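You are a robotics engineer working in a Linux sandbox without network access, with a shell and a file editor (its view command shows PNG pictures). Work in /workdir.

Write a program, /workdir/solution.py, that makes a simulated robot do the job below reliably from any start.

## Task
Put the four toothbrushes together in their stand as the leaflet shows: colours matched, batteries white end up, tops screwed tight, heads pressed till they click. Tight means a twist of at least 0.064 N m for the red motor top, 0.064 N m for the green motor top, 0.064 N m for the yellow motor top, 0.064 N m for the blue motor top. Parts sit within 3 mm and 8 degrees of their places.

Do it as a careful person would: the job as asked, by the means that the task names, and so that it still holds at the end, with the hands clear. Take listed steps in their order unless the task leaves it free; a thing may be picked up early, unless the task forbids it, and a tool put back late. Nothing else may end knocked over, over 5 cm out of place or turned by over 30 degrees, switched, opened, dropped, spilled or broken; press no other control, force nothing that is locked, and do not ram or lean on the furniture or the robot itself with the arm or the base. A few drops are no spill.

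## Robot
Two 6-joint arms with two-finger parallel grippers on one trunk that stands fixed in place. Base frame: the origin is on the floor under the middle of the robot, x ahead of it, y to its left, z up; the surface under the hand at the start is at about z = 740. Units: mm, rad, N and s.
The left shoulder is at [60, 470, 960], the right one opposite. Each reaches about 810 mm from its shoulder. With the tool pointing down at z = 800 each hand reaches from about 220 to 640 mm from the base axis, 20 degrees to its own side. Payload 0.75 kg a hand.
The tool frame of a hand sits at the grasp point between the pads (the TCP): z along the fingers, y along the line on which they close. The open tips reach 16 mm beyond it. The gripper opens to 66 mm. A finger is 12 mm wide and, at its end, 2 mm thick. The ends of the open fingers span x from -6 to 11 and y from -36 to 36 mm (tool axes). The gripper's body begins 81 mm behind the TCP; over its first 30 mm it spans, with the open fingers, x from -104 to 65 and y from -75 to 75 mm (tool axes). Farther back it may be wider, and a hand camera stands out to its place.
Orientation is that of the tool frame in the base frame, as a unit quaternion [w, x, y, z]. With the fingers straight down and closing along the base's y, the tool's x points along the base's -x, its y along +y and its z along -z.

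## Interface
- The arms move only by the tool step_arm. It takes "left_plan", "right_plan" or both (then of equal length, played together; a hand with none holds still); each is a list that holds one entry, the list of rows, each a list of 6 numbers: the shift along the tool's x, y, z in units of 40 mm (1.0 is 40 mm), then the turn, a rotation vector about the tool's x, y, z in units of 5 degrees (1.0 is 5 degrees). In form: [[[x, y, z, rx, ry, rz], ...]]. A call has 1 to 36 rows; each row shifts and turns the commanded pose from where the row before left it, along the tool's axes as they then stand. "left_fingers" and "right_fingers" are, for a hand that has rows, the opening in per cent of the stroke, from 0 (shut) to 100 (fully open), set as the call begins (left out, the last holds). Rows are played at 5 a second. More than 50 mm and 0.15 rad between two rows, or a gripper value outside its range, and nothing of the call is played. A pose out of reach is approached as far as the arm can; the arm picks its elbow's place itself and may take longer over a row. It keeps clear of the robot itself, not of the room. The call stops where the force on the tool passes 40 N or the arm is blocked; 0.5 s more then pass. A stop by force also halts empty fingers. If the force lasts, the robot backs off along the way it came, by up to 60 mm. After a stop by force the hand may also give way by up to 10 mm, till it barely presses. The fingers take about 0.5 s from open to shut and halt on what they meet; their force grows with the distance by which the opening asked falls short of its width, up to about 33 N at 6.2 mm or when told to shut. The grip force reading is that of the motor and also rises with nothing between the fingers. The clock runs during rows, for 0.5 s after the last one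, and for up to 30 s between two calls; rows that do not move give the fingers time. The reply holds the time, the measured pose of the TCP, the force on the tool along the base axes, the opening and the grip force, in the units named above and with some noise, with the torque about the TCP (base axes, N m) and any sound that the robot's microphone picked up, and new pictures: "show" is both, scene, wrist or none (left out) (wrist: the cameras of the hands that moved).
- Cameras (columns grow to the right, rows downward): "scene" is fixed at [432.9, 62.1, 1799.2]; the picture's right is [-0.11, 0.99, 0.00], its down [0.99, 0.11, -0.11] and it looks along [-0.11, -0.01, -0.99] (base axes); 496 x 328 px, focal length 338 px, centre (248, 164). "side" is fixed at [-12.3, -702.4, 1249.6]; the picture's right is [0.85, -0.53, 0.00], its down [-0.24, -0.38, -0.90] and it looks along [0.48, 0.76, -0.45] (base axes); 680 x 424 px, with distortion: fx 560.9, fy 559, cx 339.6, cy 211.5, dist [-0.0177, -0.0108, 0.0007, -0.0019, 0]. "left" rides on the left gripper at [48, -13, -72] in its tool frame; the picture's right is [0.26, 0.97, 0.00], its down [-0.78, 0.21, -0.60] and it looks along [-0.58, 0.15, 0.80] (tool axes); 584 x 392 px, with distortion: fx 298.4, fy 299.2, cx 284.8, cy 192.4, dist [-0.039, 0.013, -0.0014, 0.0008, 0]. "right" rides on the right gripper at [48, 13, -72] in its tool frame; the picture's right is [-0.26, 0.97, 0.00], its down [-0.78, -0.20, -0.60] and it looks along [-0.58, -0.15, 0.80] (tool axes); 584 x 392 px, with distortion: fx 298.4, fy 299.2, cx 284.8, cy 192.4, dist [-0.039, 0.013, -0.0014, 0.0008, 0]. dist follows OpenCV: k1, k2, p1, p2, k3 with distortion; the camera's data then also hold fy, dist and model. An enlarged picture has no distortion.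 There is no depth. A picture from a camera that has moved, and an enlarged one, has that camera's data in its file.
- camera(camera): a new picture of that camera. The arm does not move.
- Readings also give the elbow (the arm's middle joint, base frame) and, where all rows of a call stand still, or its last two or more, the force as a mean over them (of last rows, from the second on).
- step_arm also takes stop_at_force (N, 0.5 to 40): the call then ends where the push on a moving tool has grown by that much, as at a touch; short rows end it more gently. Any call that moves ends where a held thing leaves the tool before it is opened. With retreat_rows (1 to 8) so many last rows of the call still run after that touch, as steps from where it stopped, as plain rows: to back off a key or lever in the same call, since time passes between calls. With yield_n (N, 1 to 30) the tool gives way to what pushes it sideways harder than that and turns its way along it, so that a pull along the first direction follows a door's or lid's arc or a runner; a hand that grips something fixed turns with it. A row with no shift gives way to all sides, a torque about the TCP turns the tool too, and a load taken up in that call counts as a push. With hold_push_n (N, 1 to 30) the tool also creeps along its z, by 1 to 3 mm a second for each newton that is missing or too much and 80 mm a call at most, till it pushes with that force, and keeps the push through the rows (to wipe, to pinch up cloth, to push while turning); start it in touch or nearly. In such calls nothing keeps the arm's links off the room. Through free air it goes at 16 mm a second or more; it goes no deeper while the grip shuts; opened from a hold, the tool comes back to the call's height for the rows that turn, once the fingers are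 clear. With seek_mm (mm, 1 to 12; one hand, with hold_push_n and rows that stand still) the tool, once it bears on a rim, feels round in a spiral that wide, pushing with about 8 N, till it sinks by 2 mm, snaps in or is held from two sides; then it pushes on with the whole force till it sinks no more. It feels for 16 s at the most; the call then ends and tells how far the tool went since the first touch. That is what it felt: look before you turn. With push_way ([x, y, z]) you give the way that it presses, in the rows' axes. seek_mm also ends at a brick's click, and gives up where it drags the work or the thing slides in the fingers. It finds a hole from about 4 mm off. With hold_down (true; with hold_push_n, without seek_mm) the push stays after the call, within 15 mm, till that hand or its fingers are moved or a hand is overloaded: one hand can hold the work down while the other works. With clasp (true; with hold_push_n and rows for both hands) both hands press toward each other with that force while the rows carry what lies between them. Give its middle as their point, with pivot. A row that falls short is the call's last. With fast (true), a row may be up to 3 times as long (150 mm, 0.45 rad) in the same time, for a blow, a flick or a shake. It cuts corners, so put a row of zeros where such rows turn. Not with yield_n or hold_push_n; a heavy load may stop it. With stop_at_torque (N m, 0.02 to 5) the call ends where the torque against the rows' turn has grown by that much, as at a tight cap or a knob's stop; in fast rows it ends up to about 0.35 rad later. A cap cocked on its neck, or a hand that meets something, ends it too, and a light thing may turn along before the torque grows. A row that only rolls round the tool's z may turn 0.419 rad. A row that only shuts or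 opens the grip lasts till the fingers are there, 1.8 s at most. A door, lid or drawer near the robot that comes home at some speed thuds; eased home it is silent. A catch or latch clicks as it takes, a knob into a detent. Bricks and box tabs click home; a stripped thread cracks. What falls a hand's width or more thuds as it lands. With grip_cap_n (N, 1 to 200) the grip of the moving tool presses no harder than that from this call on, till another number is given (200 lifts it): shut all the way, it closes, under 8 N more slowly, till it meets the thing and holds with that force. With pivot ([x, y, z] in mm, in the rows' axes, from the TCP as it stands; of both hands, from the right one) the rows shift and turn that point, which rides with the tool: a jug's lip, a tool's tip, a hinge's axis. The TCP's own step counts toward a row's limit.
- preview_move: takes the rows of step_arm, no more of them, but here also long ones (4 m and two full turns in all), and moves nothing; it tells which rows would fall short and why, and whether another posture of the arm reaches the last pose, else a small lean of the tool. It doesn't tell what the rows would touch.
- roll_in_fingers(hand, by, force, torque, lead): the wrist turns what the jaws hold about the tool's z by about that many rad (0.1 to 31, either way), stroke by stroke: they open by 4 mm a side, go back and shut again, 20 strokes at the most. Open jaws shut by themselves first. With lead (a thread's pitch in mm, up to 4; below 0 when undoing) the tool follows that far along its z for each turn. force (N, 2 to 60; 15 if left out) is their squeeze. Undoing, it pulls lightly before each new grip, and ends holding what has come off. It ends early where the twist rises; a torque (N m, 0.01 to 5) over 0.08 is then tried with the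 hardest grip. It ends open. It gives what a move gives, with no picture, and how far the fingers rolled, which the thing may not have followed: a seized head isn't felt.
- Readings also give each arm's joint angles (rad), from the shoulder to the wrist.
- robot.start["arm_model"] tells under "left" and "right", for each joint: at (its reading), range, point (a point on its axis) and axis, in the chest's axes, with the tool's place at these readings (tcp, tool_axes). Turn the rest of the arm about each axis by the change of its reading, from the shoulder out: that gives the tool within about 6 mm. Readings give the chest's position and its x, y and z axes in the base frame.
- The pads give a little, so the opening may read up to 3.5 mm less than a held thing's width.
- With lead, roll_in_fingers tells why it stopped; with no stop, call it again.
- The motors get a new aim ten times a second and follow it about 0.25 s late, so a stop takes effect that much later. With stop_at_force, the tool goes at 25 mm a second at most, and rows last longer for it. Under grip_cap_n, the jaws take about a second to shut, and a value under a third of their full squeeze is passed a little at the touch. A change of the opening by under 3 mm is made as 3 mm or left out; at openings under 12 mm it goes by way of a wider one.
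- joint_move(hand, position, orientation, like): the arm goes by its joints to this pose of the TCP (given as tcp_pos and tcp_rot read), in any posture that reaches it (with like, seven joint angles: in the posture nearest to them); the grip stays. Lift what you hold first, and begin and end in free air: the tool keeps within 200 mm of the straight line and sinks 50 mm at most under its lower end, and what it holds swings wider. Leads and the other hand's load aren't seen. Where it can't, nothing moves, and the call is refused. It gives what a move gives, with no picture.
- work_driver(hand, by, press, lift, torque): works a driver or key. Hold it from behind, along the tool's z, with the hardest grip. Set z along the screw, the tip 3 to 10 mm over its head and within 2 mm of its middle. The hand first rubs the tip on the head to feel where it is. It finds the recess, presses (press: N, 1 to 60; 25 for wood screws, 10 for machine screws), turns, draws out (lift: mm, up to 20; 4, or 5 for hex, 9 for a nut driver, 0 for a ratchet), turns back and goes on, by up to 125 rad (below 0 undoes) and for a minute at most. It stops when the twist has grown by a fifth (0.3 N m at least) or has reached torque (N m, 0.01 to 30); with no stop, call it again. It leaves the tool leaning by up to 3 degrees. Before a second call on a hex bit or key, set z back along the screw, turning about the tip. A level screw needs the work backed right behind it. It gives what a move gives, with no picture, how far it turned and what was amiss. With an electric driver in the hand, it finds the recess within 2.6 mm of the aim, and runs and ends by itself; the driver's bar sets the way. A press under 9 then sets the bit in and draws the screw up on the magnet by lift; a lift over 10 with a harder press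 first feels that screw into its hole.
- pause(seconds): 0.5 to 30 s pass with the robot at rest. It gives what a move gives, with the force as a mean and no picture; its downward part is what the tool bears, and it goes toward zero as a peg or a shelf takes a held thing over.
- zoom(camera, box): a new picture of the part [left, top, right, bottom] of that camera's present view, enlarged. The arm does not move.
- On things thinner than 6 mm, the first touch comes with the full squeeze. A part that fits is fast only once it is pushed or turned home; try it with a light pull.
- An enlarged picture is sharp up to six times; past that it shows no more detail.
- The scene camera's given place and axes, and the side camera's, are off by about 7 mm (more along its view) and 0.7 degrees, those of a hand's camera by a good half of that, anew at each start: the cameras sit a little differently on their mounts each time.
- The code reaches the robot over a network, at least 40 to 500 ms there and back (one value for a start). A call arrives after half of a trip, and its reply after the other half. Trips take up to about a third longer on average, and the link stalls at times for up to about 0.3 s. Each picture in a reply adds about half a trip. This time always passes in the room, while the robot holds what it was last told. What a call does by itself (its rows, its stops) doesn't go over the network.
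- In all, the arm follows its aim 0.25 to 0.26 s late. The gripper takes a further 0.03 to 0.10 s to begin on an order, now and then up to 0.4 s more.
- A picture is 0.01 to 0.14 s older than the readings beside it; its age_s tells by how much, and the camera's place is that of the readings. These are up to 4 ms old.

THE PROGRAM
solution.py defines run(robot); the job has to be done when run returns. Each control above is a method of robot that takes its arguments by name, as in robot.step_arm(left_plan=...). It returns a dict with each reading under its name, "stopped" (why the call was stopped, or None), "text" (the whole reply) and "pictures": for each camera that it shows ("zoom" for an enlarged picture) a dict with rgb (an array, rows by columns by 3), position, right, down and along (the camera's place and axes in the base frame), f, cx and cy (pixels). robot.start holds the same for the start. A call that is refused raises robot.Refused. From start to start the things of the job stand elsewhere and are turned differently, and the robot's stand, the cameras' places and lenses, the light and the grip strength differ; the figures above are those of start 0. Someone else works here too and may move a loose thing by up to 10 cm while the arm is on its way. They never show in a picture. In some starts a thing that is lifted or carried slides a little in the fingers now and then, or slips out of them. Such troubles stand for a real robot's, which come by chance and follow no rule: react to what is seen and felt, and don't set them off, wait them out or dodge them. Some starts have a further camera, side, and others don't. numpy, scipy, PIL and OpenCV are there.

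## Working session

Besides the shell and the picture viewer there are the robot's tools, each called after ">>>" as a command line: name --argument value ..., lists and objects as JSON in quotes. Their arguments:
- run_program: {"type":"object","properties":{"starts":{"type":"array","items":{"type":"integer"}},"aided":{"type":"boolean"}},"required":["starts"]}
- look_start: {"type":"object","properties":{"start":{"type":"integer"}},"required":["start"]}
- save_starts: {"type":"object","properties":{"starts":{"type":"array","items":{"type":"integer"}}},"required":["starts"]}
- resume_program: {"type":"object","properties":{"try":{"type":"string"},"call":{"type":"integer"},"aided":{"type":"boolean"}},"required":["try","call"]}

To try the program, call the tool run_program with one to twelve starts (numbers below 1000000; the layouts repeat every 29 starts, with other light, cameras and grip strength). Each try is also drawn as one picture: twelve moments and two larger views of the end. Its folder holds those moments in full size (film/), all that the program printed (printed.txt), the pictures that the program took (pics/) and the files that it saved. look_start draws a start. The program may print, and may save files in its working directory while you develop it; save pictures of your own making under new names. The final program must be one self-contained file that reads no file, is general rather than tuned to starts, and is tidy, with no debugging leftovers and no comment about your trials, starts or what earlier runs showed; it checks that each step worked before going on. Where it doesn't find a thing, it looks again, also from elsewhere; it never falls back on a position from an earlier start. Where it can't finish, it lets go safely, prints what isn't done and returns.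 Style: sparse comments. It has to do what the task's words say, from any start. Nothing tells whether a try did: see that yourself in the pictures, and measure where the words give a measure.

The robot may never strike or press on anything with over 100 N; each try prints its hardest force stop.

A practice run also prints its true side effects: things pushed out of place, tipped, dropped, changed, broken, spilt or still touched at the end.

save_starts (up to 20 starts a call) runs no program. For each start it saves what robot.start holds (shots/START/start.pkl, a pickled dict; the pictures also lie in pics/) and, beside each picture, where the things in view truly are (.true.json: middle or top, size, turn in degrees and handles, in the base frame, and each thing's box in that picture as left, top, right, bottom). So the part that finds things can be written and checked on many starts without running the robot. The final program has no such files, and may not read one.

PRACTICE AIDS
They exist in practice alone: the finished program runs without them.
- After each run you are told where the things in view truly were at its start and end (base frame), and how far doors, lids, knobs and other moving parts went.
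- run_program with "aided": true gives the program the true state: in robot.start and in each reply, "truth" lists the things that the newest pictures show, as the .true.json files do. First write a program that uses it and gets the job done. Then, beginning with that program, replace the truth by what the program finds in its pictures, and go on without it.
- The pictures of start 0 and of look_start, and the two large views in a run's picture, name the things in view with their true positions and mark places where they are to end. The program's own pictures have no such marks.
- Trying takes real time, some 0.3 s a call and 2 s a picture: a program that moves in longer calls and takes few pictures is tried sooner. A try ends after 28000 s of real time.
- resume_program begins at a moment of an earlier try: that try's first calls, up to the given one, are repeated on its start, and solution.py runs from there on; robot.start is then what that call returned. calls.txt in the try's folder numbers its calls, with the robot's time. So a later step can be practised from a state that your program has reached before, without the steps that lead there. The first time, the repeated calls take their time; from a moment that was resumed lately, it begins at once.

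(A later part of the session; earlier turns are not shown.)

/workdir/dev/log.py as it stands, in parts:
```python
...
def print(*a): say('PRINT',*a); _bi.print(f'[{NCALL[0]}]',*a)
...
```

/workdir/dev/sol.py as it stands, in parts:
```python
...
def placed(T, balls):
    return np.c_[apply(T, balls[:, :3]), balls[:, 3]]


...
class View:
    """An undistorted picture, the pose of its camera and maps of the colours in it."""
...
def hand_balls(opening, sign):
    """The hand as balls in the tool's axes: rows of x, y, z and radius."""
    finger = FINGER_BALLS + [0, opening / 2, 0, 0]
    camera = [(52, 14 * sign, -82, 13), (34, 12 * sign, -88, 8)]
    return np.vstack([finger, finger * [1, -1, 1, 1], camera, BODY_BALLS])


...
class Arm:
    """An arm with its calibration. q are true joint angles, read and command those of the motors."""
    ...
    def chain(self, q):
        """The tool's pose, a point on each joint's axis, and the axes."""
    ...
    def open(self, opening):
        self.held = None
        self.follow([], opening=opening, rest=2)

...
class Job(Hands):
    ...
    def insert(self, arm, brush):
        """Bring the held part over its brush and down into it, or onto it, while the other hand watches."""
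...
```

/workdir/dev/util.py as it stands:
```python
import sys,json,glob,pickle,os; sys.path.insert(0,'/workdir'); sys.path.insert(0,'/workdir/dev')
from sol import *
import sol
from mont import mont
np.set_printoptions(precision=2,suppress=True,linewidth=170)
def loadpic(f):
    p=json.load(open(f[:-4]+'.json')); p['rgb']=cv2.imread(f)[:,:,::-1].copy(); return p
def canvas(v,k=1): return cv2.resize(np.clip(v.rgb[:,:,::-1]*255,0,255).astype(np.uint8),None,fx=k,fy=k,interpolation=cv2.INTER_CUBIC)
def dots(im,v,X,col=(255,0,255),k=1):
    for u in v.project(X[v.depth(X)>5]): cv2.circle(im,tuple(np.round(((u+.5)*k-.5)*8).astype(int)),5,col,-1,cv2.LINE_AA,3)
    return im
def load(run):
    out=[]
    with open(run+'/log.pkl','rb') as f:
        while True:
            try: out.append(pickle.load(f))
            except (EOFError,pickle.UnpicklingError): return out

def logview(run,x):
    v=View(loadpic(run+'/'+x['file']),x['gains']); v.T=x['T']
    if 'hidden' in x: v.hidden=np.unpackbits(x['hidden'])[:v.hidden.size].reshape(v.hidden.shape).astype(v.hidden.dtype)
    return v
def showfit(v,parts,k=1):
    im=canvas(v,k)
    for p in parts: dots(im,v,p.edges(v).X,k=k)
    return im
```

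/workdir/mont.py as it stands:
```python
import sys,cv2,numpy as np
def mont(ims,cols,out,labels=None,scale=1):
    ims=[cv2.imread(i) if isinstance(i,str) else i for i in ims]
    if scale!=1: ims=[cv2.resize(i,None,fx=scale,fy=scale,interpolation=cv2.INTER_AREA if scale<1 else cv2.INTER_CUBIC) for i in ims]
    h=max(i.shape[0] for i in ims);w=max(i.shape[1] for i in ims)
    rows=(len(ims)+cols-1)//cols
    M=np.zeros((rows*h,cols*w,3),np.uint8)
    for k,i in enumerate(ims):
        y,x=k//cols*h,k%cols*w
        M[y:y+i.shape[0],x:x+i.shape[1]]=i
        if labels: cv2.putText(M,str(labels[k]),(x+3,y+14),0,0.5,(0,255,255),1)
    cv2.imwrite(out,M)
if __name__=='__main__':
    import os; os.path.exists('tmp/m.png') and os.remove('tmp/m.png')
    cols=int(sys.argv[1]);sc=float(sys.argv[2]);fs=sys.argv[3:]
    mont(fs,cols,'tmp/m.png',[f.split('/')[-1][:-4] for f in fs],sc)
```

View /workdir/tmp/m.png

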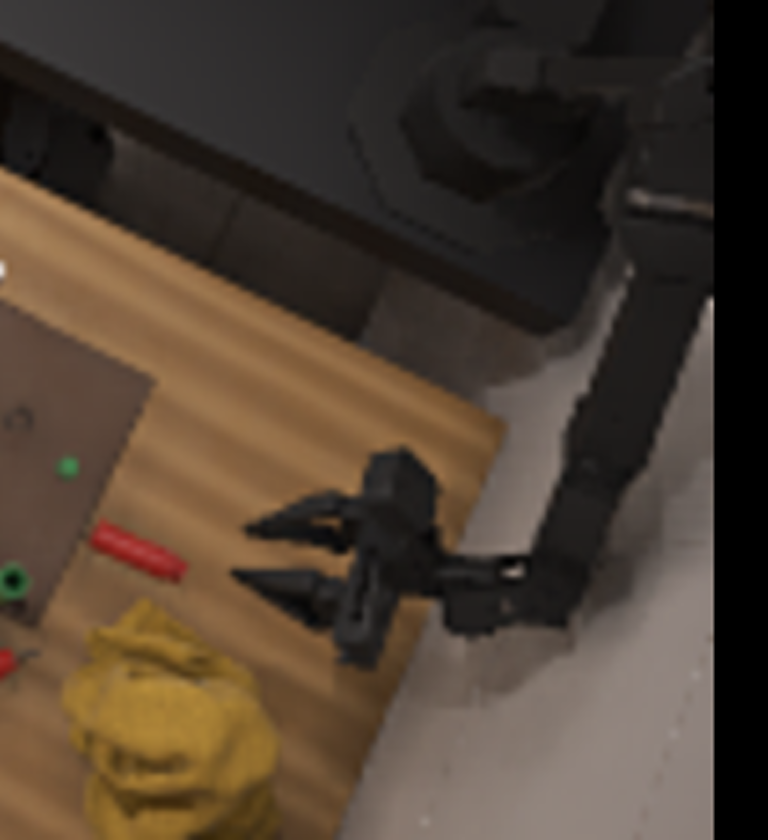

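```bash
cd /workdir && ls shots/1 shots/1/pics; python3 mont.py 4 0.75 $(for s in 0 1 3 5 7 9 12 17; do ls shots/$s/pics/*scene.png; done); grep -n "class Stand" -A75 src/35_stand.py | head -100
```

```text
shots/1:
pics
start.pkl

shots/1/pics:
000_left.json
000_left.png
000_left.true.json
000_right.json
000_right.png
000_right.true.json
000_scene.json
000_scene.png
000_scene.true.json
000_side.json
000_side.png
000_side.true.json
10:class Stand:
11-    """The stand on its mat. Its x points from the labels to the holes."""
12-
13-    def __init__(self, T):
14-        self.T, self.colours = T, list(COLOURS)
15-
16-    def hole(self, colour, z=DECK):
17-        return apply(self.T, [8, PLACES[self.colours.index(colour)], z])
18-
19-    def ground(self, X):
20-        L = apply(inv(self.T), X)
21-        x, y = np.abs(L[..., 0]), np.abs(L[..., 1])
22-        return np.select([(x < 40) & (y < 125), (x < 120) & (y < 325)], [DECK, MAT], TABLE)
23-
24-    def distance(self, X):
25-        """The distance from the table, the mat, the cups on it and the stand."""
26-        x, y, z = np.moveaxis(apply(inv(self.T), X), -1, 0)
27-        cups = np.hypot(x + 30, np.abs(np.abs(y) - 205) - 30) - 10.5
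28-        d = z - TABLE
29-        for side, top in ((np.maximum(np.abs(x) - 120, np.abs(y) - 325), MAT), (cups, MAT + 8),
30-                          (np.maximum(np.abs(x) - 40, np.abs(y) - 125), DECK)):
31-            d = np.minimum(d, np.where(z < top, np.maximum(side, z - top), np.hypot(np.maximum(side, 0), z - top)))
32-        return d
33-
34-    def patches(self):
35-        """Points in the stand's own axes by the colour that they have."""
36-        out = {c: np.array([[-26 + dx, y + dy, DECK] for dx in (-4, 4) for dy in (-14, 0, 14)])
37-               for c, y in zip(self.colours, PLACES)}
38-        out['light'] = np.array([[x, y, DECK] for x in (-26, 0, 32) for y in (-120, -62, 0, 62, 120)])
39-        return out
40-
41-    def edges(self, view):
42-        pieces = [(*side, 'light') for side in rectangle(self.T, -40, 40, -125, 125, DECK, 4)]
43-        for colour, y in zip(self.colours, PLACES):
44-            label = rectangle(self.T, -34, -18, y - 20, y + 20, DECK + 0.5, 4)
45-            pieces += [(*side, 'vivid') for side in label]
46-            pieces.append((*circle(self.hole(colour), 13.65), 'dark'))
47-        for X, along, out in rectangle(self.T, -119.8, 119.8, -324.6, 324.6, MAT, 6):
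48-            if (view.eye - X[0]) @ out < -20:
49-                pieces.append((X, along, out, 'dark'))
50-        return Edges(pieces)
51-
52-    def paint(self, view, mask, grow=0):
53-        view.paint(mask, apply(self.T, [[x, y, DECK] for x in (-35, -17) for y in (-115, 115)]), grow)
54-
55-    def grey(self, view):
56-        uv = view.project(apply(self.T, self.patches()['light']))
57-        return np.median(view.at(view.rgb, uv[view.shows(uv)]), 0)
58-
59-
60-def find_stand(view):
61-    """The stand as a fixed camera sees it, or None. Corrects that camera's colours and pose."""
62-    stand, best = Stand(np.eye(4)), 0.4
63-    tone = np.log(view.rgb + 0.03)
64-    spots = np.mgrid[250:650:4, -300:300:4, 0:1].reshape(3, -1).T
65-    uv = view.project(spots + DECK * UP)
66-    spots = spots[view.shows(uv) & (shade(view.at(view.rgb, uv), 'vivid') < 0.35)]
67-    for yaw in np.arange(-45, 46, 3) * DEG if len(spots) else ():
68-        *labels, deck = (view.at(tone, view.project(spots[:, None] + X @ rot_z(yaw).T))
69-                         for X in stand.patches().values())
70-        tints = (np.mean(labels, 2) - deck.mean(1)) @ LABELS.T
71-        score = np.minimum(tints.max(0), 0.3).sum(1) - deck.std(1).sum(1) - np.std(labels, 2).mean((0, 2))
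72-        if score.max() > best:
73-            best, found = score.max(), (yaw, spots[score.argmax()], tints[:, score.argmax()].argmax(1))
74-    if best == 0.4 or len(set(found[2])) < 4:
75-        return None
76-    stand.T, stand.colours = pose(rot_z(found[0]), found[1]), [COLOURS[k] for k in found[2]]
77-    view.balance(stand.grey(view))
78-    given = view.T
79-    if not locate(view, stand, certainty([10, 10, 10, 1, 1, 3]), 3):
80-        return None
81-    seen_at = apply(given @ inv(view.T), apply(stand.T, [[0, -100, DECK], [0, 100, DECK]]))
82-    dx, dy, _ = seen_at[1] - seen_at[0]
83-    T = pose(rot_z(np.arctan2(-dx, dy)), seen_at.mean(0) * [1, 1, 0])
84-    view.T, stand.T = T @ inv(stand.T) @ view.T, T
85-    return stand
```

View /workdir/tmp/m.png

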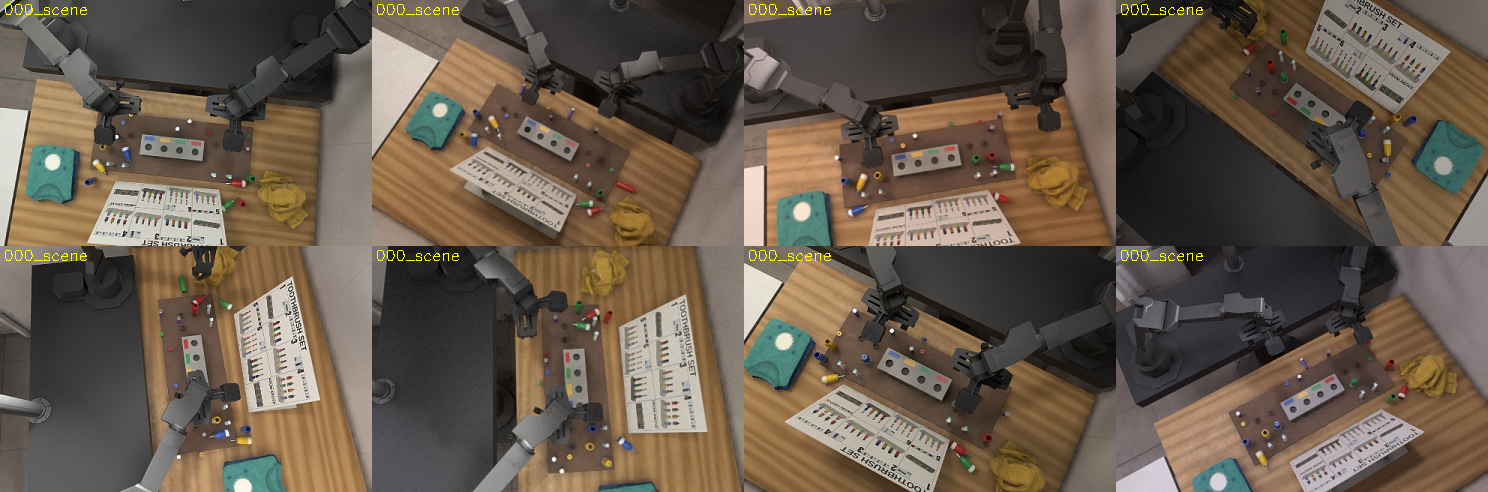

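```bash
cd /workdir && cat > tmp/a.py <<'EOF'
import sys; sys.path.insert(0,'dev')
from util import *
ims=[]
for s,cam,sy,sx in((0,'scene',8,425),(0,'side',8,425),(7,'scene',108,375),(1,'side',8,475)):
    v=View(loadpic(f'shots/{s}/pics/000_{cam}.png'),np.ones(3)); k=1.4 if cam=='scene' else 1.02
    im=canvas(v,k)
    t=np.linspace(0,1,40)[:,None]
    dots(im,v,np.array([200,-600,833])+t*[0,1200,0],k=k)
    dots(im,v,np.array([200,sy+600,740])+t*[800,0,0],(0,255,0),k=k)
    cv2.imwrite(f'tmp/a{len(ims)}.png',im); ims.append(f'tmp/a{len(ims)}.png')
os.system('python3 mont.py 2 1 '+' '.join(ims))
class L: readings=pickle.load(open('shots/0/start.pkl','rb'))
for side,q in (('right',[0.731,-0.26,2.88,-2.061,0.431,-0.456]),('right',[0.688,-0.091,2.847,-2.379,0.417,-0.281]),('right',[1.297,0.883,1.644,-2.1,1.059,2.613]),('left',[1.332,0.951,1.445,-1.689,1.211,2.435]),('left',[1.379,0.654,1.637,-0.934,0.862,1.946])):
    a=Arm(L,side); T,pts,_=a.chain(np.array(q)); B=placed(T,hand_balls(30,a.sign))
    for X0,Z0 in((200,833),):
        d=np.hypot(np.maximum(B[:,0]-X0,0),np.maximum(B[:,2]-Z0,0))-B[:,3]; k=d.argmin()
        print(side,'wrist',pts[3],'nearest',d[k],B[k],hand_balls(30,a.sign)[k], 'base dist',(np.hypot(*(B[:,:2]-a.shoulder[:2]).T)-B[:,3]).min())
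EOF
python3 tmp/a.py
```

```text
right wrist [ 156.71 -383.27 1005.12] nearest 23.21405744801291 [ 156.44 -373.82  875.21   19.  ] [ -93.    9. -109.   19.] base dist 98.74333704877449
right wrist [ 171.92 -378.01  986.2 ] nearest 4.177175479576931 [ 164.24 -378.4   856.18   19.  ] [ -93.    9. -109.   19.] base dist 113.71628877596311
right wrist [179.67 -43.9  859.34] nearest -7.2590978823116075 [195.61 -36.54 856.74  31.  ] [   0.    0. -182.   31.] base dist 411.4219622070462
left wrist [174.08   1.37 865.38] nearest -3.641709629754054 [209.07  -1.88 858.81  31.  ] [   0.    0. -164.   31.] base dist 451.23016103563884
left wrist [146.79  23.07 964.01] nearest -5.360808253574874 [180.58   3.03 840.64  13.  ] [ 52. -14. -82.  13.] base dist 406.06708472344104
```

View /workdir/tmp/m.png

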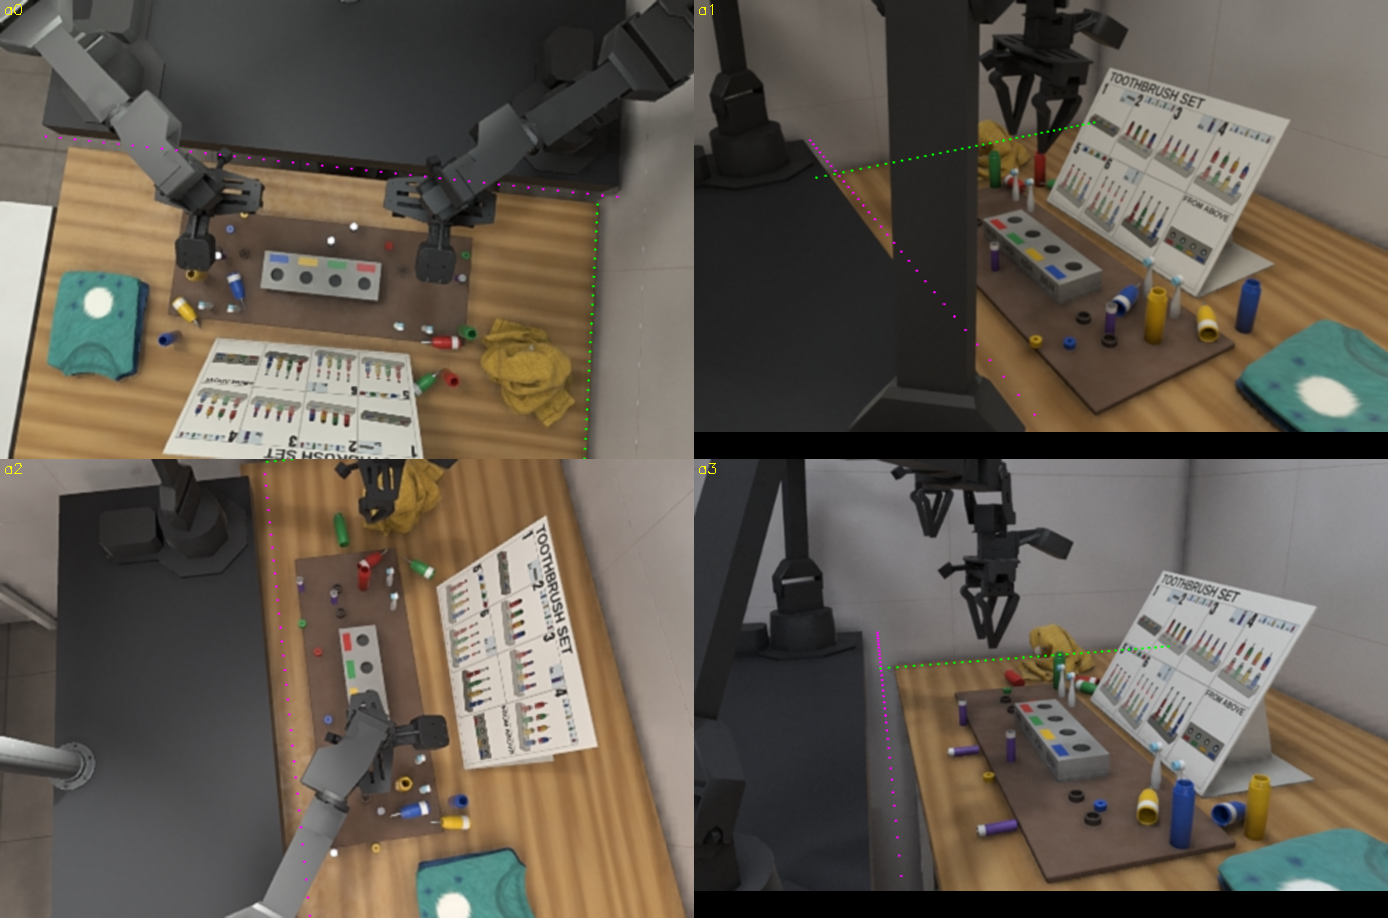

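```bash
cd /workdir && W=190 ./lv 030_start6 196 212 'view'; echo; W=190 ./lv 030_start6 395 490 'view\|plan\|align'; 
```

```text
[200 485s]  settle [-2.3  2.6 -1.2] n 4 bend 1.16
[202 487s]  settle [ 1.2 -0.2  0.7] n 2 bend 1.18
[203 489s]  closed 12.70 33.00
[204 491s]  > ['stopped in row 4 (left hand): the held thing left the tool; the commanded pose is now the measured one']
[204 491s]  !! mount stopped in row 4 (left hand): the held thing left the tool; the commanded pose is now the measured one
[204 491s] PRINT Trying again: stopped in row 4 (left hand): the held thing left the tool; the commanded pose is now the measured one.
[204 491s] let_go
[206 494s] === MOUNT battery green brush
[206 494s]  survey

[398 1001s]   settle [ 0.1 -0.2  0.2] n 4 bend 1.41
[400 1004s]   bear 2.50  moved [ 0.6 -0.6 -4. ] foot [ 1.6 -0.3 76.7] F [-5.9, 8.7, 7.1] Tq [0.09, 0.36, -0.09]
[403 1007s]  inspect red top True [-0.1 -0.7  6.4] [ 0.4 -0.3  0.2] [0.41, 0.85, 0.85, 0.44] TRUE [484.0, 100.0, 874.0] t0 y-172.0
[403 1007s] === run_down red brush
[407 1027s]  settle [-0.9  0.9 -0.4] n 1 bend 0.68
[408 1028s]  closed 24.80 33.10
[410 1039s]  bear 3  moved [ 0.8 -0.4 -1.8] F [0.0, -1.4, 9.1] Tq [0.0, -0.01, 0.04]
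[415 1053s]  settle [-0.  -0.8  3.2] n 2 bend 0.69
[416 1055s]  closed 25.00 33.30
[418 1065s]  bear 3  moved [ 1.1 -1.8 -2.3] F [4.4, -3.8, 13.2] Tq [0.34, 0.27, 0.09]
[424 1080s]  settle [-0.5  0.6  0.7] n 3 bend 0.66
[425 1081s]  closed 24.40 32.80
[428 1093s]  bear 3  moved [ 0.4 -1.8 -2. ] F [-6.1, 3.7, 2.5] Tq [-0.11, -0.03, 0.04]
[432 1105s]  settle [-0.3 -0.6  0.7] n 1 bend 0.69
[433 1107s]  closed 24.40 32.80
[436 1118s]  bear 3  moved [-0.4 -0.3 -1.3] F [-2.0, 3.4, 5.8] Tq [0.33, 0.19, 0.09]
[438 1121s] === tighten red brush
[438 1121s]  hold right 80 59.74 turn 0 300.00 3.01
[445 1144s]  settle [ 0.2 -0.6 -0.3] n 4 bend 1.05
[449 1149s]  settle [ 0.  -0.7 -0.9] n 4 bend 0.92
[450 1150s]  closed 24.70 32.70
[451 1150s]  top z 829.69 [0.51] TRUE [484.0, 103.0, 868.0] t1 y64.0
[453 1158s]  settle [ 0.4 -0.1  3.4] n 1 bend 0.68
[454 1160s]  closed 25.60 12.00
[455 1165s]   > ['stopped in row 25 (left hand): the held thing left the tool; the commanded pose is now the measured one']
[455 1165s]  bear 3  moved [ 1.8 12.6 -1.9] F [6.4, -4.6, 6.3] Tq [-0.04, -0.07, -0.06]
[457 1166s]  top z 831.95 [0.27] TRUE [493.0, 97.0, 869.0] t5 y48.0
[461 1176s]  !! tighten the red top is not tight
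[461 1176s] PRINT Trying again: the red top is not tight.
[461 1176s] let_go
[461 1176s] === tighten red brush
[461 1176s]  hold right 80 59.74 turn 0 300.00 3.01
[464 1182s]  settle [0.5 0.7 0.5] n 2 bend 1.07
[466 1185s]  settle [-0.8 -0.4 -0.5] n 2 bend 0.93
[467 1187s]  closed 24.40 33.20
[468 1187s]  top z 829.86 [0.49] TRUE [484.0, 101.0, 868.0] t0 y52.0
[473 1197s]  settle [ 0.3 -0.8  1.9] n 4 bend 0.66
[474 1199s]  closed 24.80 16.10
[476 1210s]  bear 3  moved [ 1.7 -0.5 -1.6] F [-2.9, 1.7, 5.5] Tq [0.05, -0.04, 0.28]
[478 1211s]  top z 829.46 [0.47] TRUE [486.0, 101.0, 868.0] t0 y46.0
[482 1224s] === MOUNT top green brush
[486 1239s]  measure green top True moved [-4.3  2.1  2.1] tilt 87 nudge [0.  0.  1.5] [0.93, 0.93, 0.2, 0.93, 0.93, 0.93, 0.93, 0.14] TRUE [507.0, 194.0, 763.0] t91 y8.0
[489 1245s]  settle [0.2 1.9 2.2] n 2 bend 1.53
```

```bash
cd /workdir && W=190 ./lv 030_start6 650 700 'view'; echo;  W=170 ./lv 030_start0 545 600 'view\|align'
```

```text
[650 1611s]  settle [ 0.2 -0.4  1.2] n 4 bend 0.89
[651 1612s]  closed 24.30 33.30
[652 1614s]  insert
[654 1628s]   watch left from [-111.  234.   11.]
[655 1628s]   align left [ 0.3  0.  -0.5] [0.61]
[655 1628s]   align right [0. 0. 0.] [0.0]
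[655 1628s]   held foot [ 0.2  0.  -0.9] turn [ 0.1 -0.1  0. ] [0.69, 0.14, 0.43, 0.13, 0.13, 0.13, 0.11, 0.12, 0.13]
[658 1630s]   align left [ 0.6 -1.5  0.5] [0.55]
[658 1630s]   align right [0. 0. 0.] [0.16]
[658 1630s]   held foot [-1.2 -0.6 -0. ] turn [ 0.1  0.5 -0.1] [0.68, 0.3, 0.31, 0.16, 0.11, 0.08, 0.21, 0.27, 0.11]
[659 1633s]   settle [-0.3  0.   0.5] n 1 bend 1.33
[661 1637s]   bear 2.50  moved [ 0.8  0.7 -0.1] foot [ 0.7  2.3 79.7] F [-3.8, -7.7, 6.6] Tq [-0.12, 0.17, 0.05]
[662 1654s]    > ['the right tool went since the first touch: [-0.8, -2.3, -0.1]']
[662 1654s]   bear 4 3 moved [-0.8 -2.5  0.1] foot [ 0.9  0.3 79.9] F [5.0, 8.8, 6.1] Tq [-0.08, -0.07, 0.19]
[667 1659s]   align left [-1.3  0.1  0.2] [0.64]
[667 1659s]   align right [ 2.  -9.9 -5.6] [0.35]
[667 1659s]   held foot [0.4 0.4 3. ] turn [-0.2  0.  -0. ] [0.36, 0.15, 0.26, 0.08, 0.19, 0.65, 0.15, 0.34, 0.11]
[668 1662s]   settle [ 0.1  0.1 -0.7] n 1 bend 1.29
[670 1666s]   bear 2.50  moved [0.1 0.  0.2] foot [ 0.7  3.1 85.7] F [-2.7, -3.7, 5.3] Tq [-0.14, 0.17, 0.08]
[671 1684s]    > ['the right tool went since the first touch: [-1.1, -1.6, -0.4]']
[671 1684s]   bear 4 3 moved [-1.2 -1.6 -0.7] foot [ 0.3  1.8 85.2] F [3.6, 9.1, 6.0] Tq [-0.04, -0.23, -0.14]
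[676 1689s]   align left [ 0.5 -0.2  0.3] [0.65]
[676 1689s]   align right [ 2.1  3.8 -3.3] [0.44]
[676 1689s]   held foot [ 0.4 -0.2 -2.5] turn [ 0.1 -0.2 -0. ] [0.36, 0.07, 0.33, 0.06, 0.23, 0.14, 0.26, 0.09, 0.11]
[680 1695s]   settle [-0.1 -0.5  0.8] n 4 bend 1.32
[682 1698s]   bear 2.50  moved [ 0.8  1.5 -4.1] foot [ 1.8  0.9 78.5] F [-2.5, -4.3, 4.9] Tq [-0.12, 0.1, 0.08]
[683 1716s]    > ['the right tool went since the first touch: [-0.1, -1.5, -0.8]']
[683 1716s]   bear 4 3 moved [-0.2 -1.6 -0.9] foot [ 2.4 -0.1 77.8] F [1.5, 3.8, 7.4] Tq [-0.02, -0.22, -0.17]
[686 1719s]   align left [-0.2  0.5  0.3] [0.57]
[689 1738s]   watch right from [ -92. -163.   27.]
[690 1738s]   align right [-3.2 -3.6  0.2] [0.55]
[692 1749s]   watch right from [-185.   25.   11.]
[693 1749s]   align right [-1.9 -0.5  1.6] [0.51]
[695 1763s]   watch left from [-111.  235.   11.]
[696 1763s]   align left [-0.1 -1.2  0.6] [0.56]
[696 1763s]  inspect yellow top False [0. 0. 0.] [0.  0.  0.7] [0.11, 0.04, 0.03, 0.01] 
[696 1763s]  !! mount the yellow top is not in its place
[696 1763s] PRINT Trying again: the yellow top is not in its place.
[696 1763s] let_go
[696 1763s] === MOUNT top yellow brush
[696 1763s]  survey

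[548 1587s] plan yellow top right cost 7.97 take 100 give 100 open 36.00 tip s 31.04 
[548 1587s] === MOUNT top yellow brush
[548 1587s]  plan yellow top right cost 7.97 take 100 give 100 open 36.00 tip s 31.04 
[551 1598s]  measure yellow top True moved [-0.1  0.4 -0.2] tilt 90 nudge [ 0.   0.  -0.3] [0.23, 0.95, 0.95, 0.94, 0.59, 0.95, 0.61, 0.95] TRUE [537.0, -265.0, 763.0] t9
[551 1598s]  plan yellow top right cost 7.65 take 100 give 100 open 36.00 tip s 31.04 
[553 1603s]  settle [ 0.4 -0.8 -0. ] n 1 bend 1.22
[554 1604s]  settle [ 0.9 -0.   1. ] n 1 bend 1.22
[555 1606s]  closed 24.50 33.30
[556 1607s]  insert
[559 1626s]   watch left from [-112.  236.   10.]
[560 1626s]   held foot [ 0.3 -0.3 -0.3] turn [-0.1 -0.  -0. ] [0.71]
[563 1629s]    !! see_held the yellow top is not seen in the fingers
[563 1629s]   !! insert the yellow top is not seen in the fingers
[563 1629s]  !! mount the yellow top is not seen in the fingers
[563 1629s] PRINT Trying again: the yellow top is not seen in the fingers.
[563 1629s] let_go
[564 1632s]  put_away
[564 1632s]   set_down
[567 1651s]    held foot [-0.2 -0.  -1.2] turn [0.5 0.5 0.2] [0.93]
[568 1651s]    held foot [-1.1  1.4  0.3] turn [-0.1 -0.1 -0.1] [0.94]
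[571 1657s]    bear 1.50  moved [-0.4 -0.3 -4.1] foot [  -7.2 -200.8    5.4] F [1.3, 0.4, 7.9] Tq [-0.16, 0.14, 0.02]
[573 1660s] === MOUNT top yellow brush
[573 1660s]  plan yellow top right cost 4.99 take 50 give 50 open 36.00 tip s 23.57 
[575 1665s]  measure yellow top True moved [-0.3  2.8  1.7] tilt 88 nudge [0.  0.  1.5] [0.87, 0.89, 0.87, 0.89, 0.9, 0.81, 0.89, 0.92] TRUE [400.0, -259.0, 763.0] t91 y-
[575 1665s]  plan yellow top right cost 4.42 take 50 give 50 open 36.00 tip s 23.57 
[577 1670s]  settle [ 0.2  0.1 -0.4] n 2 bend 1.72
[578 1672s]  settle [0.3 0.3 0.5] n 1 bend 1.72
[579 1673s]  closed 24.50 33.30
[580 1675s]  insert
[582 1690s]   watch left from [-113.  236.   14.]
[583 1690s]   held foot [-2.  -0.2 -2.5] turn [0.4 1.4 0. ] [0.7, 0.71, 0.69, 0.74]
[586 1693s]   held foot [-2.5 -0.4  0.2] turn [-0.   1.8 -0.1] [0.71]
[589 1698s]   settle [ 0.  -0.6  0.1] n 3 bend 1.19
[591 1702s]   bear 2.50  moved [ 0.6  0.  -0.3] foot [-0.3  1.5 79. ] F [0.6, 2.9, 6.5] Tq [-0.16, 0.03, -0.13]
[592 1719s]    > ['the right tool went since the first touch: [-2.0, -0.4, 0.1]']
[592 1719s]   bear 4 3 moved [-2.1 -0.5  0.1] foot [-2.3  1.  79.1] F [-1.2, -5.4, 5.8] Tq [0.13, -0.14, 0.17]
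[597 1724s]   held foot [-0.6 -0.6  0.6] turn [-1.   1.9 -0. ] [0.78]
```

```bash
cd /workdir && cat dev/fv.py; grep -n "^[56][0-9][0-9] " runs/030_start0/calls.txt | sed -n '58,66p'; ls runs/030_start0/pics | wc -l; python3 dev/fv.py 030_start6 0.62 4 655 658 667 676 696
```

```text
# fv.py RUN SCALE COLS n[:tag] ...  shows logged fits
from util import *
run=glob.glob('/workdir/runs/'+sys.argv[1]+'*')[0]; L=load(run); k=float(sys.argv[2]); cols=int(sys.argv[3]); ims=[]
for a in sys.argv[4:]:
    n,_,tag=a.partition(':')
    if tag=='pic':
        im=cv2.imread(run+'/pics/'+[x for x in L if x['kind']=='call' and x['n']==int(n)][0]['file']); cv2.putText(im,a,(5,20),0,.6,(255,255,255),2); ims.append(im); continue
    for x in L:
        if x['kind']=='fit' and x['n']==int(n) and (x['tag']==tag or not tag and x['tag']!='held0'):
            v=logview(run,x); im=showfit(v,x['parts']); cv2.putText(im,f"{n} {x['tag']}",(5,20),0,.6,(255,255,255),2); ims.append(im)
ims=[cv2.resize(i,(int(584*k),int(392*k)),interpolation=cv2.INTER_AREA) for i in ims]
while len(ims)%cols: ims.append(0*ims[0])
cv2.imwrite('/workdir/tmp/m.png',np.vstack([np.hstack(ims[i:i+cols]) for i in range(0,len(ims),cols)]))
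557:557 1615.6 s step_arm
558:558 1617.6 s step_arm
559:559 1625.7 s step_arm
560:560 1626.3 s camera
561:561 1629.0 s step_arm
562:562 1629.3 s zoom
563:563 1629.8 s zoom
564:564 1632.2 s step_arm
565:565 1639.5 s step_arm
682
```

View /workdir/tmp/m.png

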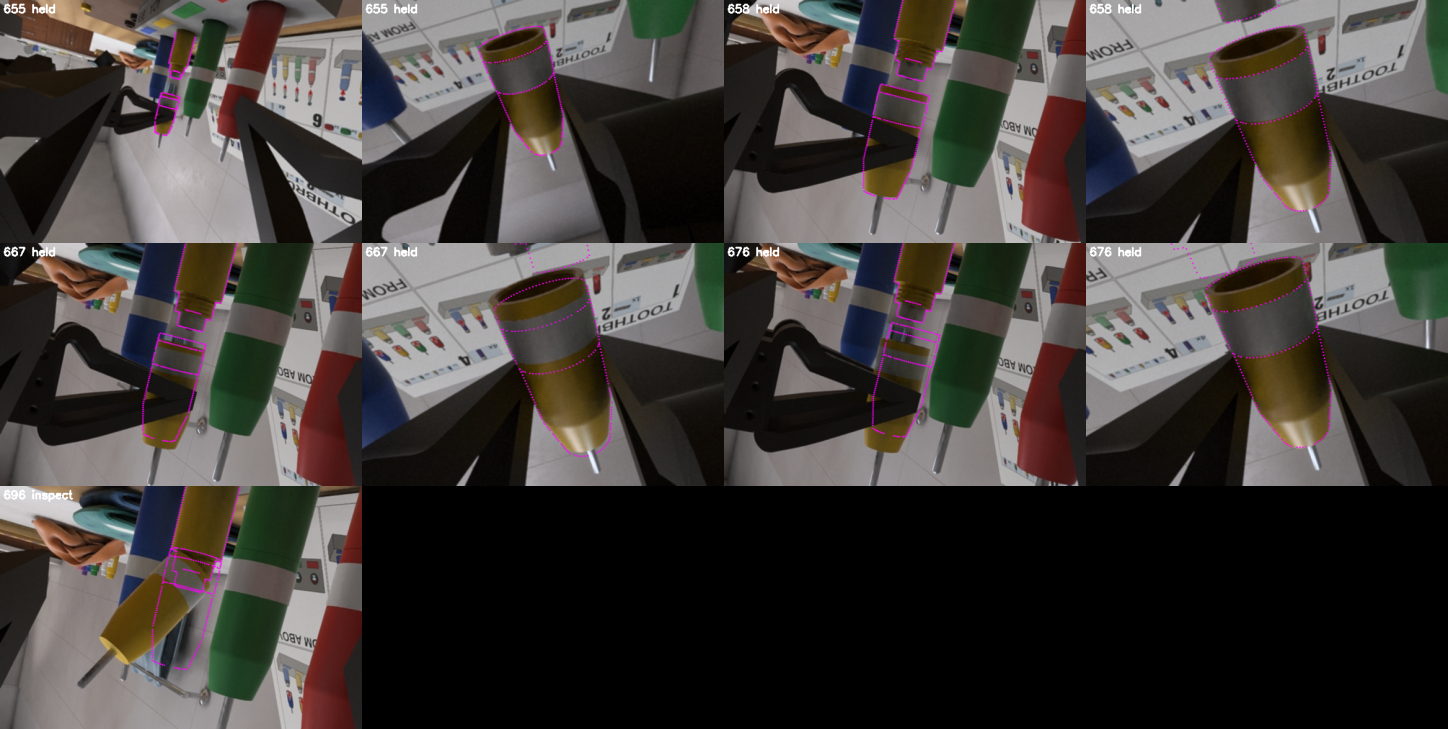

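```bash
cd /workdir && cat src/30_parts.py | sed -n 1,208p
```

```text
# ---------------------------------------------------------------- parts

class Solid:
    """A body of revolution about z: rows of height, radius and the colour up to the next row."""

    def __init__(self, rows, T=np.eye(4), bore=None):
        self.s, self.r = np.array([row[:2] for row in rows], float).T
        self.colours = [row[2] for row in rows[:-1]]
        self.T, self.bore = T, bore

    def distance(self, T, X):
        """Roughly the signed distance from the surface, where T is the pose of the whole part."""
        L = apply(inv(T @ self.T), X)
        s, r = L[..., 2], np.hypot(L[..., 0], L[..., 1])
        d = np.inf
        for s0, s1, r0, r1 in zip(self.s, self.s[1:], self.r, self.r[1:]):
            if s1 > s0:
                a, b = r - np.interp(s, (s0, s1), (r0, r1)), np.maximum(s0 - s, s - s1)
                d = np.minimum(d, np.hypot(np.maximum(a, 0), np.maximum(b, 0))
                               + np.minimum(np.maximum(a, b), 0))
        return d

    def slices(self, T):
        T = T @ self.T
        rims = [circle(apply(T, [0, 0, s]), r, T[:3, :3], 16)[0] for s, r in zip(self.s, self.r)]
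        return [np.vstack(pair) for pair in zip(rims, rims[1:])]

    def balls(self):
        s = np.linspace(self.s[0], self.s[-1], int((self.s[-1] - self.s[0]) / 6) + 3)[1:-1]
        r = np.minimum(np.interp(s, self.s, self.r), np.minimum(s - self.s[0], self.s[-1] - s))
        rims = [circle(self.s[k] * UP, self.r[k] - 1, count=8)[0] for k in (0, -1)]
        return np.c_[apply(self.T, np.vstack([np.outer(s, UP), *rims])), np.r_[r, np.ones(16)]]

    def surface(self):
        out = circle(0, 1, count=8)[0]
        count = int((self.s[-1] - self.s[0]) / 9) + 2
        rings = [(s, np.interp(s, self.s, self.r), out, self.colours[np.searchsorted(self.s, s) - 1])
                 for s in self.s[0] + (np.arange(count) + 0.5) / count * (self.s[-1] - self.s[0])]
        if self.r[-1] < 9:
            rings += [(self.s[k], 0.7 * self.r[k], 0 * out + way, self.colours[k]) for k, way in ((0, -UP), (-1, UP))]
        X, normals, names = map(np.concatenate, zip(*[(s * UP + r * out, n, [c] * 8) for s, r, n, c in rings if c]))
        return apply(self.T, X), normals @ self.T[:3, :3].T, names

    def outline(self, T, eye, colour, spacing):
        """The edges that are seen from the eye: outer outline, borders of colours, bore."""
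        T = T @ self.T
        p, a = T[:3, 3], T[:3, 2]
        h = (eye - p) @ a
        e1 = unit(eye - p - h * a + 1e-6)
        e2, rho = np.cross(a, e1), (eye - p) @ e1
        axes = np.c_[e1, e2, a]
        names = [colour if c == 'own' else c for c in self.colours]
        normals = unit(np.c_[np.diff(self.s), -np.diff(self.r)])
        normals = np.vstack([[0, -1], normals, [0, 1]])
        names = [names[0]] + names + [names[-1]]
        outer, inner = [], []
        for k, (s, r) in enumerate(zip(self.s, self.r)):
            X, along, out = circle(p + s * a, r, axes, int(2 * np.pi * r / spacing) + 6)
            (r0, s0), (r1, s1) = normals[k:k + 2]
            below = r0 * (rho * out @ e1 - r) + s0 * (h - s) > 0
            above = r1 * (rho * out @ e1 - r) + s1 * (h - s) > 0
            way = out * (r0 + r1) + a * (s0 + s1)
            for shown, name in ((below & ~above, names[k]), (above & ~below, names[k + 1])):
                outer.append((X[shown], along[shown], way[shown], name))
            for name, other, sign in ((names[k], names[k + 1], 1), (names[k + 1], names[k], -1)):
                if name in HUES and other == 'light':
                    front = dot(out, unit(eye - X)) > 0.15
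                    inner.append((X[front], along[front], sign * a, name))
            if k + 1 < len(self.s) and r1 > 0.5:
                t = np.linspace(0, 1, int((self.s[k + 1] - s) / spacing) + 3)[1:-1, None]
                ss, rr = s + t * (self.s[k + 1] - s), r + t * (self.r[k + 1] - r)
                c = (r - s1 * (h - s) / r1) / rho
                for sign in (1, -1) if abs(c) < 1 else ():
                    out = c * e1 + sign * np.sqrt(1 - c * c) * e2
                    outer.append((p + ss * a + rr * out, r1 * a - s1 * out, r1 * out + s1 * a,
                                  names[k + 1]))
        for s, r, sign in self.bore or ():
            if sign * (h - s) > 0.3 * rho:
                inner.append((*circle(p + s * a, r, axes, 16), 'dark'))
        return outer, inner


DISC = pose(rot_y(-np.pi / 2), (0, 0, 62))
SHAPES = {
    'handle': [Solid([(0, 12.87, 'own'), (70, 12.87, 'own'), (70, 10, 'own'), (80, 9.8)],
                     bore=[(80, 8.15, 1)])],
    'battery': [Solid([(0, 7, 'own'), (40.6, 7.08, 'light'), (40.7, 7.27, 'light'), (49, 7.27)])],
    'top': [Solid([(0, 12.95, 'own'), (4, 13.15, 'light'), (10, 13.3, 'light'), (16.8, 13.2, 'own'),
                   (18, 12.95, 'own'), (40, 12.95, 'own'), (56.2, 9.4, 'own'), (56.2, 2, ''), (80, 2)])],
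    'ring': [Solid([(0, 8.4, 'own'), (8.8, 8.4)], bore=[(0, 2.6, -1), (8.8, 2.6, 1)])],
    'head': [Solid([(0, 7, 'light'), (19.5, 7.05, 'light'), (44, 3.7, 'light'), (57, 3.6)]),
             Solid([(-3.4, 6.65, 'light'), (3, 6.6, 'cyan'), (3.1, 6.05, 'cyan'), (10, 6.05)], DISC)]}
LENGTH = {'handle': 80, 'battery': 50, 'top': 80, 'ring': 8.8, 'head': 69}
WIDTH = {'handle': 25.8, 'battery': 14.2, 'top': 26, 'ring': 16.8, 'head': 14.1}
# heights on a brush: where a part's foot enters, where the part is let go and where it ends
ENTRY = {'handle': 28, 'battery': 80, 'top': 80, 'ring': 150, 'head': 150}
RELEASE = {'handle': 0, 'battery': 56, 'top': 76, 'ring': 131, 'head': 134}
SEAT = {'handle': 0, 'battery': 38, 'top': 70, 'ring': 126.2, 'head': 134}
PITCH = 2.0
TABLE, MAT, DECK, FLOOR = 740.0, 750.0, 786.0, 758.0


class Part:
    """A loose part. Its z runs from its foot upward as assembled; bristles point along -x."""

    def __init__(self, kind, colour, T):
        self.kind, self.colour, self.T = kind, colour, T
        self.solids, self.length = SHAPES[kind], LENGTH[kind]
        self.covered = -np.inf

    def __str__(self):
        return self.kind if self.kind in ('battery', 'head') else f'{self.colour} {self.kind}'

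    @property
    def axis(self):
        return self.T[:3, 2]

    @property
    def middle(self):
        return self.point(self.length / 2)

    def point(self, s):
        return self.T[:3, 3] + s * self.T[:3, 2]

    def distance(self, X):
        return np.min([solid.distance(self.T, X) for solid in self.solids], 0)

    def balls(self, T):
        return placed(T, np.vstack([solid.balls() for solid in self.solids]))

    def hull(self):
        return np.vstack([X for solid in self.solids for X in solid.slices(self.T)])

    def surface(self):
        """Points on the surface in the part's own axes, their normals and their colours."""
        X, normals, names = map(np.concatenate, zip(*[solid.surface() for solid in self.solids]))
        return X, normals, np.where(names == 'own', self.colour, names)

    def paint(self, view, mask, grow=0):
        for solid in self.solids:
            for X in solid.slices(self.T):
                view.paint(mask, X, grow)

    def edges(self, view):
        spacing = max(1.2, 3 * view.depth(self.middle) / view.f)
        outlines = [s.outline(self.T, view.eye, self.colour, spacing) for s in self.solids]
        outer = [piece for o in outlines for piece in o[0]]
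        edges = Edges(outer + [piece for o in outlines for piece in o[1]])
        beside = edges.X + 0.4 * edges.normals(view.eye)
        ray = unit(beside - view.eye)
        run = np.linspace(-1, 1, 41) * np.abs(np.linspace(-1, 1, 41)) * self.length
        hit = self.distance(beside[:, None] + run[:, None] * ray[:, None]) < 0
        is_outer = np.arange(len(beside)) < sum(len(piece[0]) for piece in outer)
        covered = np.where(is_outer, hit.any(1), hit[:, run < -3].any(1))
        spaced = np.diff(np.cumsum(norm(np.cross(edges.along, ray)) + 0.1) // 1, prepend=0) > 0
        return edges.keep(spaced & ~covered & (edges.name != '') & (edges.X[:, 2] > self.covered))


class Brush(Part):
    """What stands in one hole of the stand so far."""

    def __init__(self, colour, foot):
        self.kind, self.colour, self.T, self.foot = 'brush', colour, pose(p=foot), foot
        self.solids, self.length, self.covered = [], 0, DECK + 1
        self.kinds, self.slack, self.newcomer = [], 0, None

    def add(self, kind):
        lift = pose(p=SEAT[kind] * UP)
        for solid in map(copy, SHAPES[kind]):
            solid.T = lift @ solid.T
            self.solids.append(solid)
        self.length = max(self.length, SEAT[kind] + LENGTH[kind])
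        self.kinds.append(kind)
        self.slack = 2 * (kind == 'top')


def fit_part(part, views, prior, reaches=(4, 2.5, 1.5, 0.8, 0.5), others=()):
    """Move a part onto its outlines in the views; prior is the information about its present pose.
    Each of several views may be a little off. Gives the share of the edges seen in their place."""
    start, masks = part.T, [np.zeros_like(view.hidden) for view in views]
    for view, mask in zip(views, masks):
        for other in others:
            nearer = norm(other.middle - view.eye) < norm(part.middle - view.eye)
            if other is not part and (nearer or other.colour == part.colour):
                other.paint(view, mask, 2)
    slips = np.zeros((len(views), 3))
    for reach in reaches:
        T, about = part.T, part.middle
        H, g = prior.copy(), prior @ twist(T, start, about)
        agree, expected, sums = 0, 6, []
        for view, mask, slip in zip(views, masks, slips):
            scale = view.f / max(view.depth(about), 25)
            pixels = np.clip(reach * scale, 2, 40)
            part.T = shifted(T, slip)
            edges = part.edges(view)
            edges.keep(view.at(mask, view.project(edges.X)) == 0)
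            offset, J, count = edges.search(view, pixels, about)
            weight = robust(offset, pixels / 2) * 2
            Hv, gv = J.T @ (J * weight[:, None]), J.T @ (weight * (offset + J[:, :3] @ slip))
            slack = np.linalg.inv(Hv[:3, :3] + np.eye(3) / view.doubt ** 2) * (len(views) > 1)
            H, g = H + Hv - Hv[:, :3] @ slack @ Hv[:3], g + gv - Hv[:, :3] @ slack @ gv[:3]
            sums.append((slack, Hv[:3], gv[:3]))
            agree, expected = agree + (np.abs(offset) < max(1.2, 0.5 * scale)).sum(), expected + count
        step = np.linalg.solve(H, g)
        part.T, slips = twisted(T, step, about), [slack @ (gv - Hv @ step) for slack, Hv, gv in sums]
    return agree / expected
```

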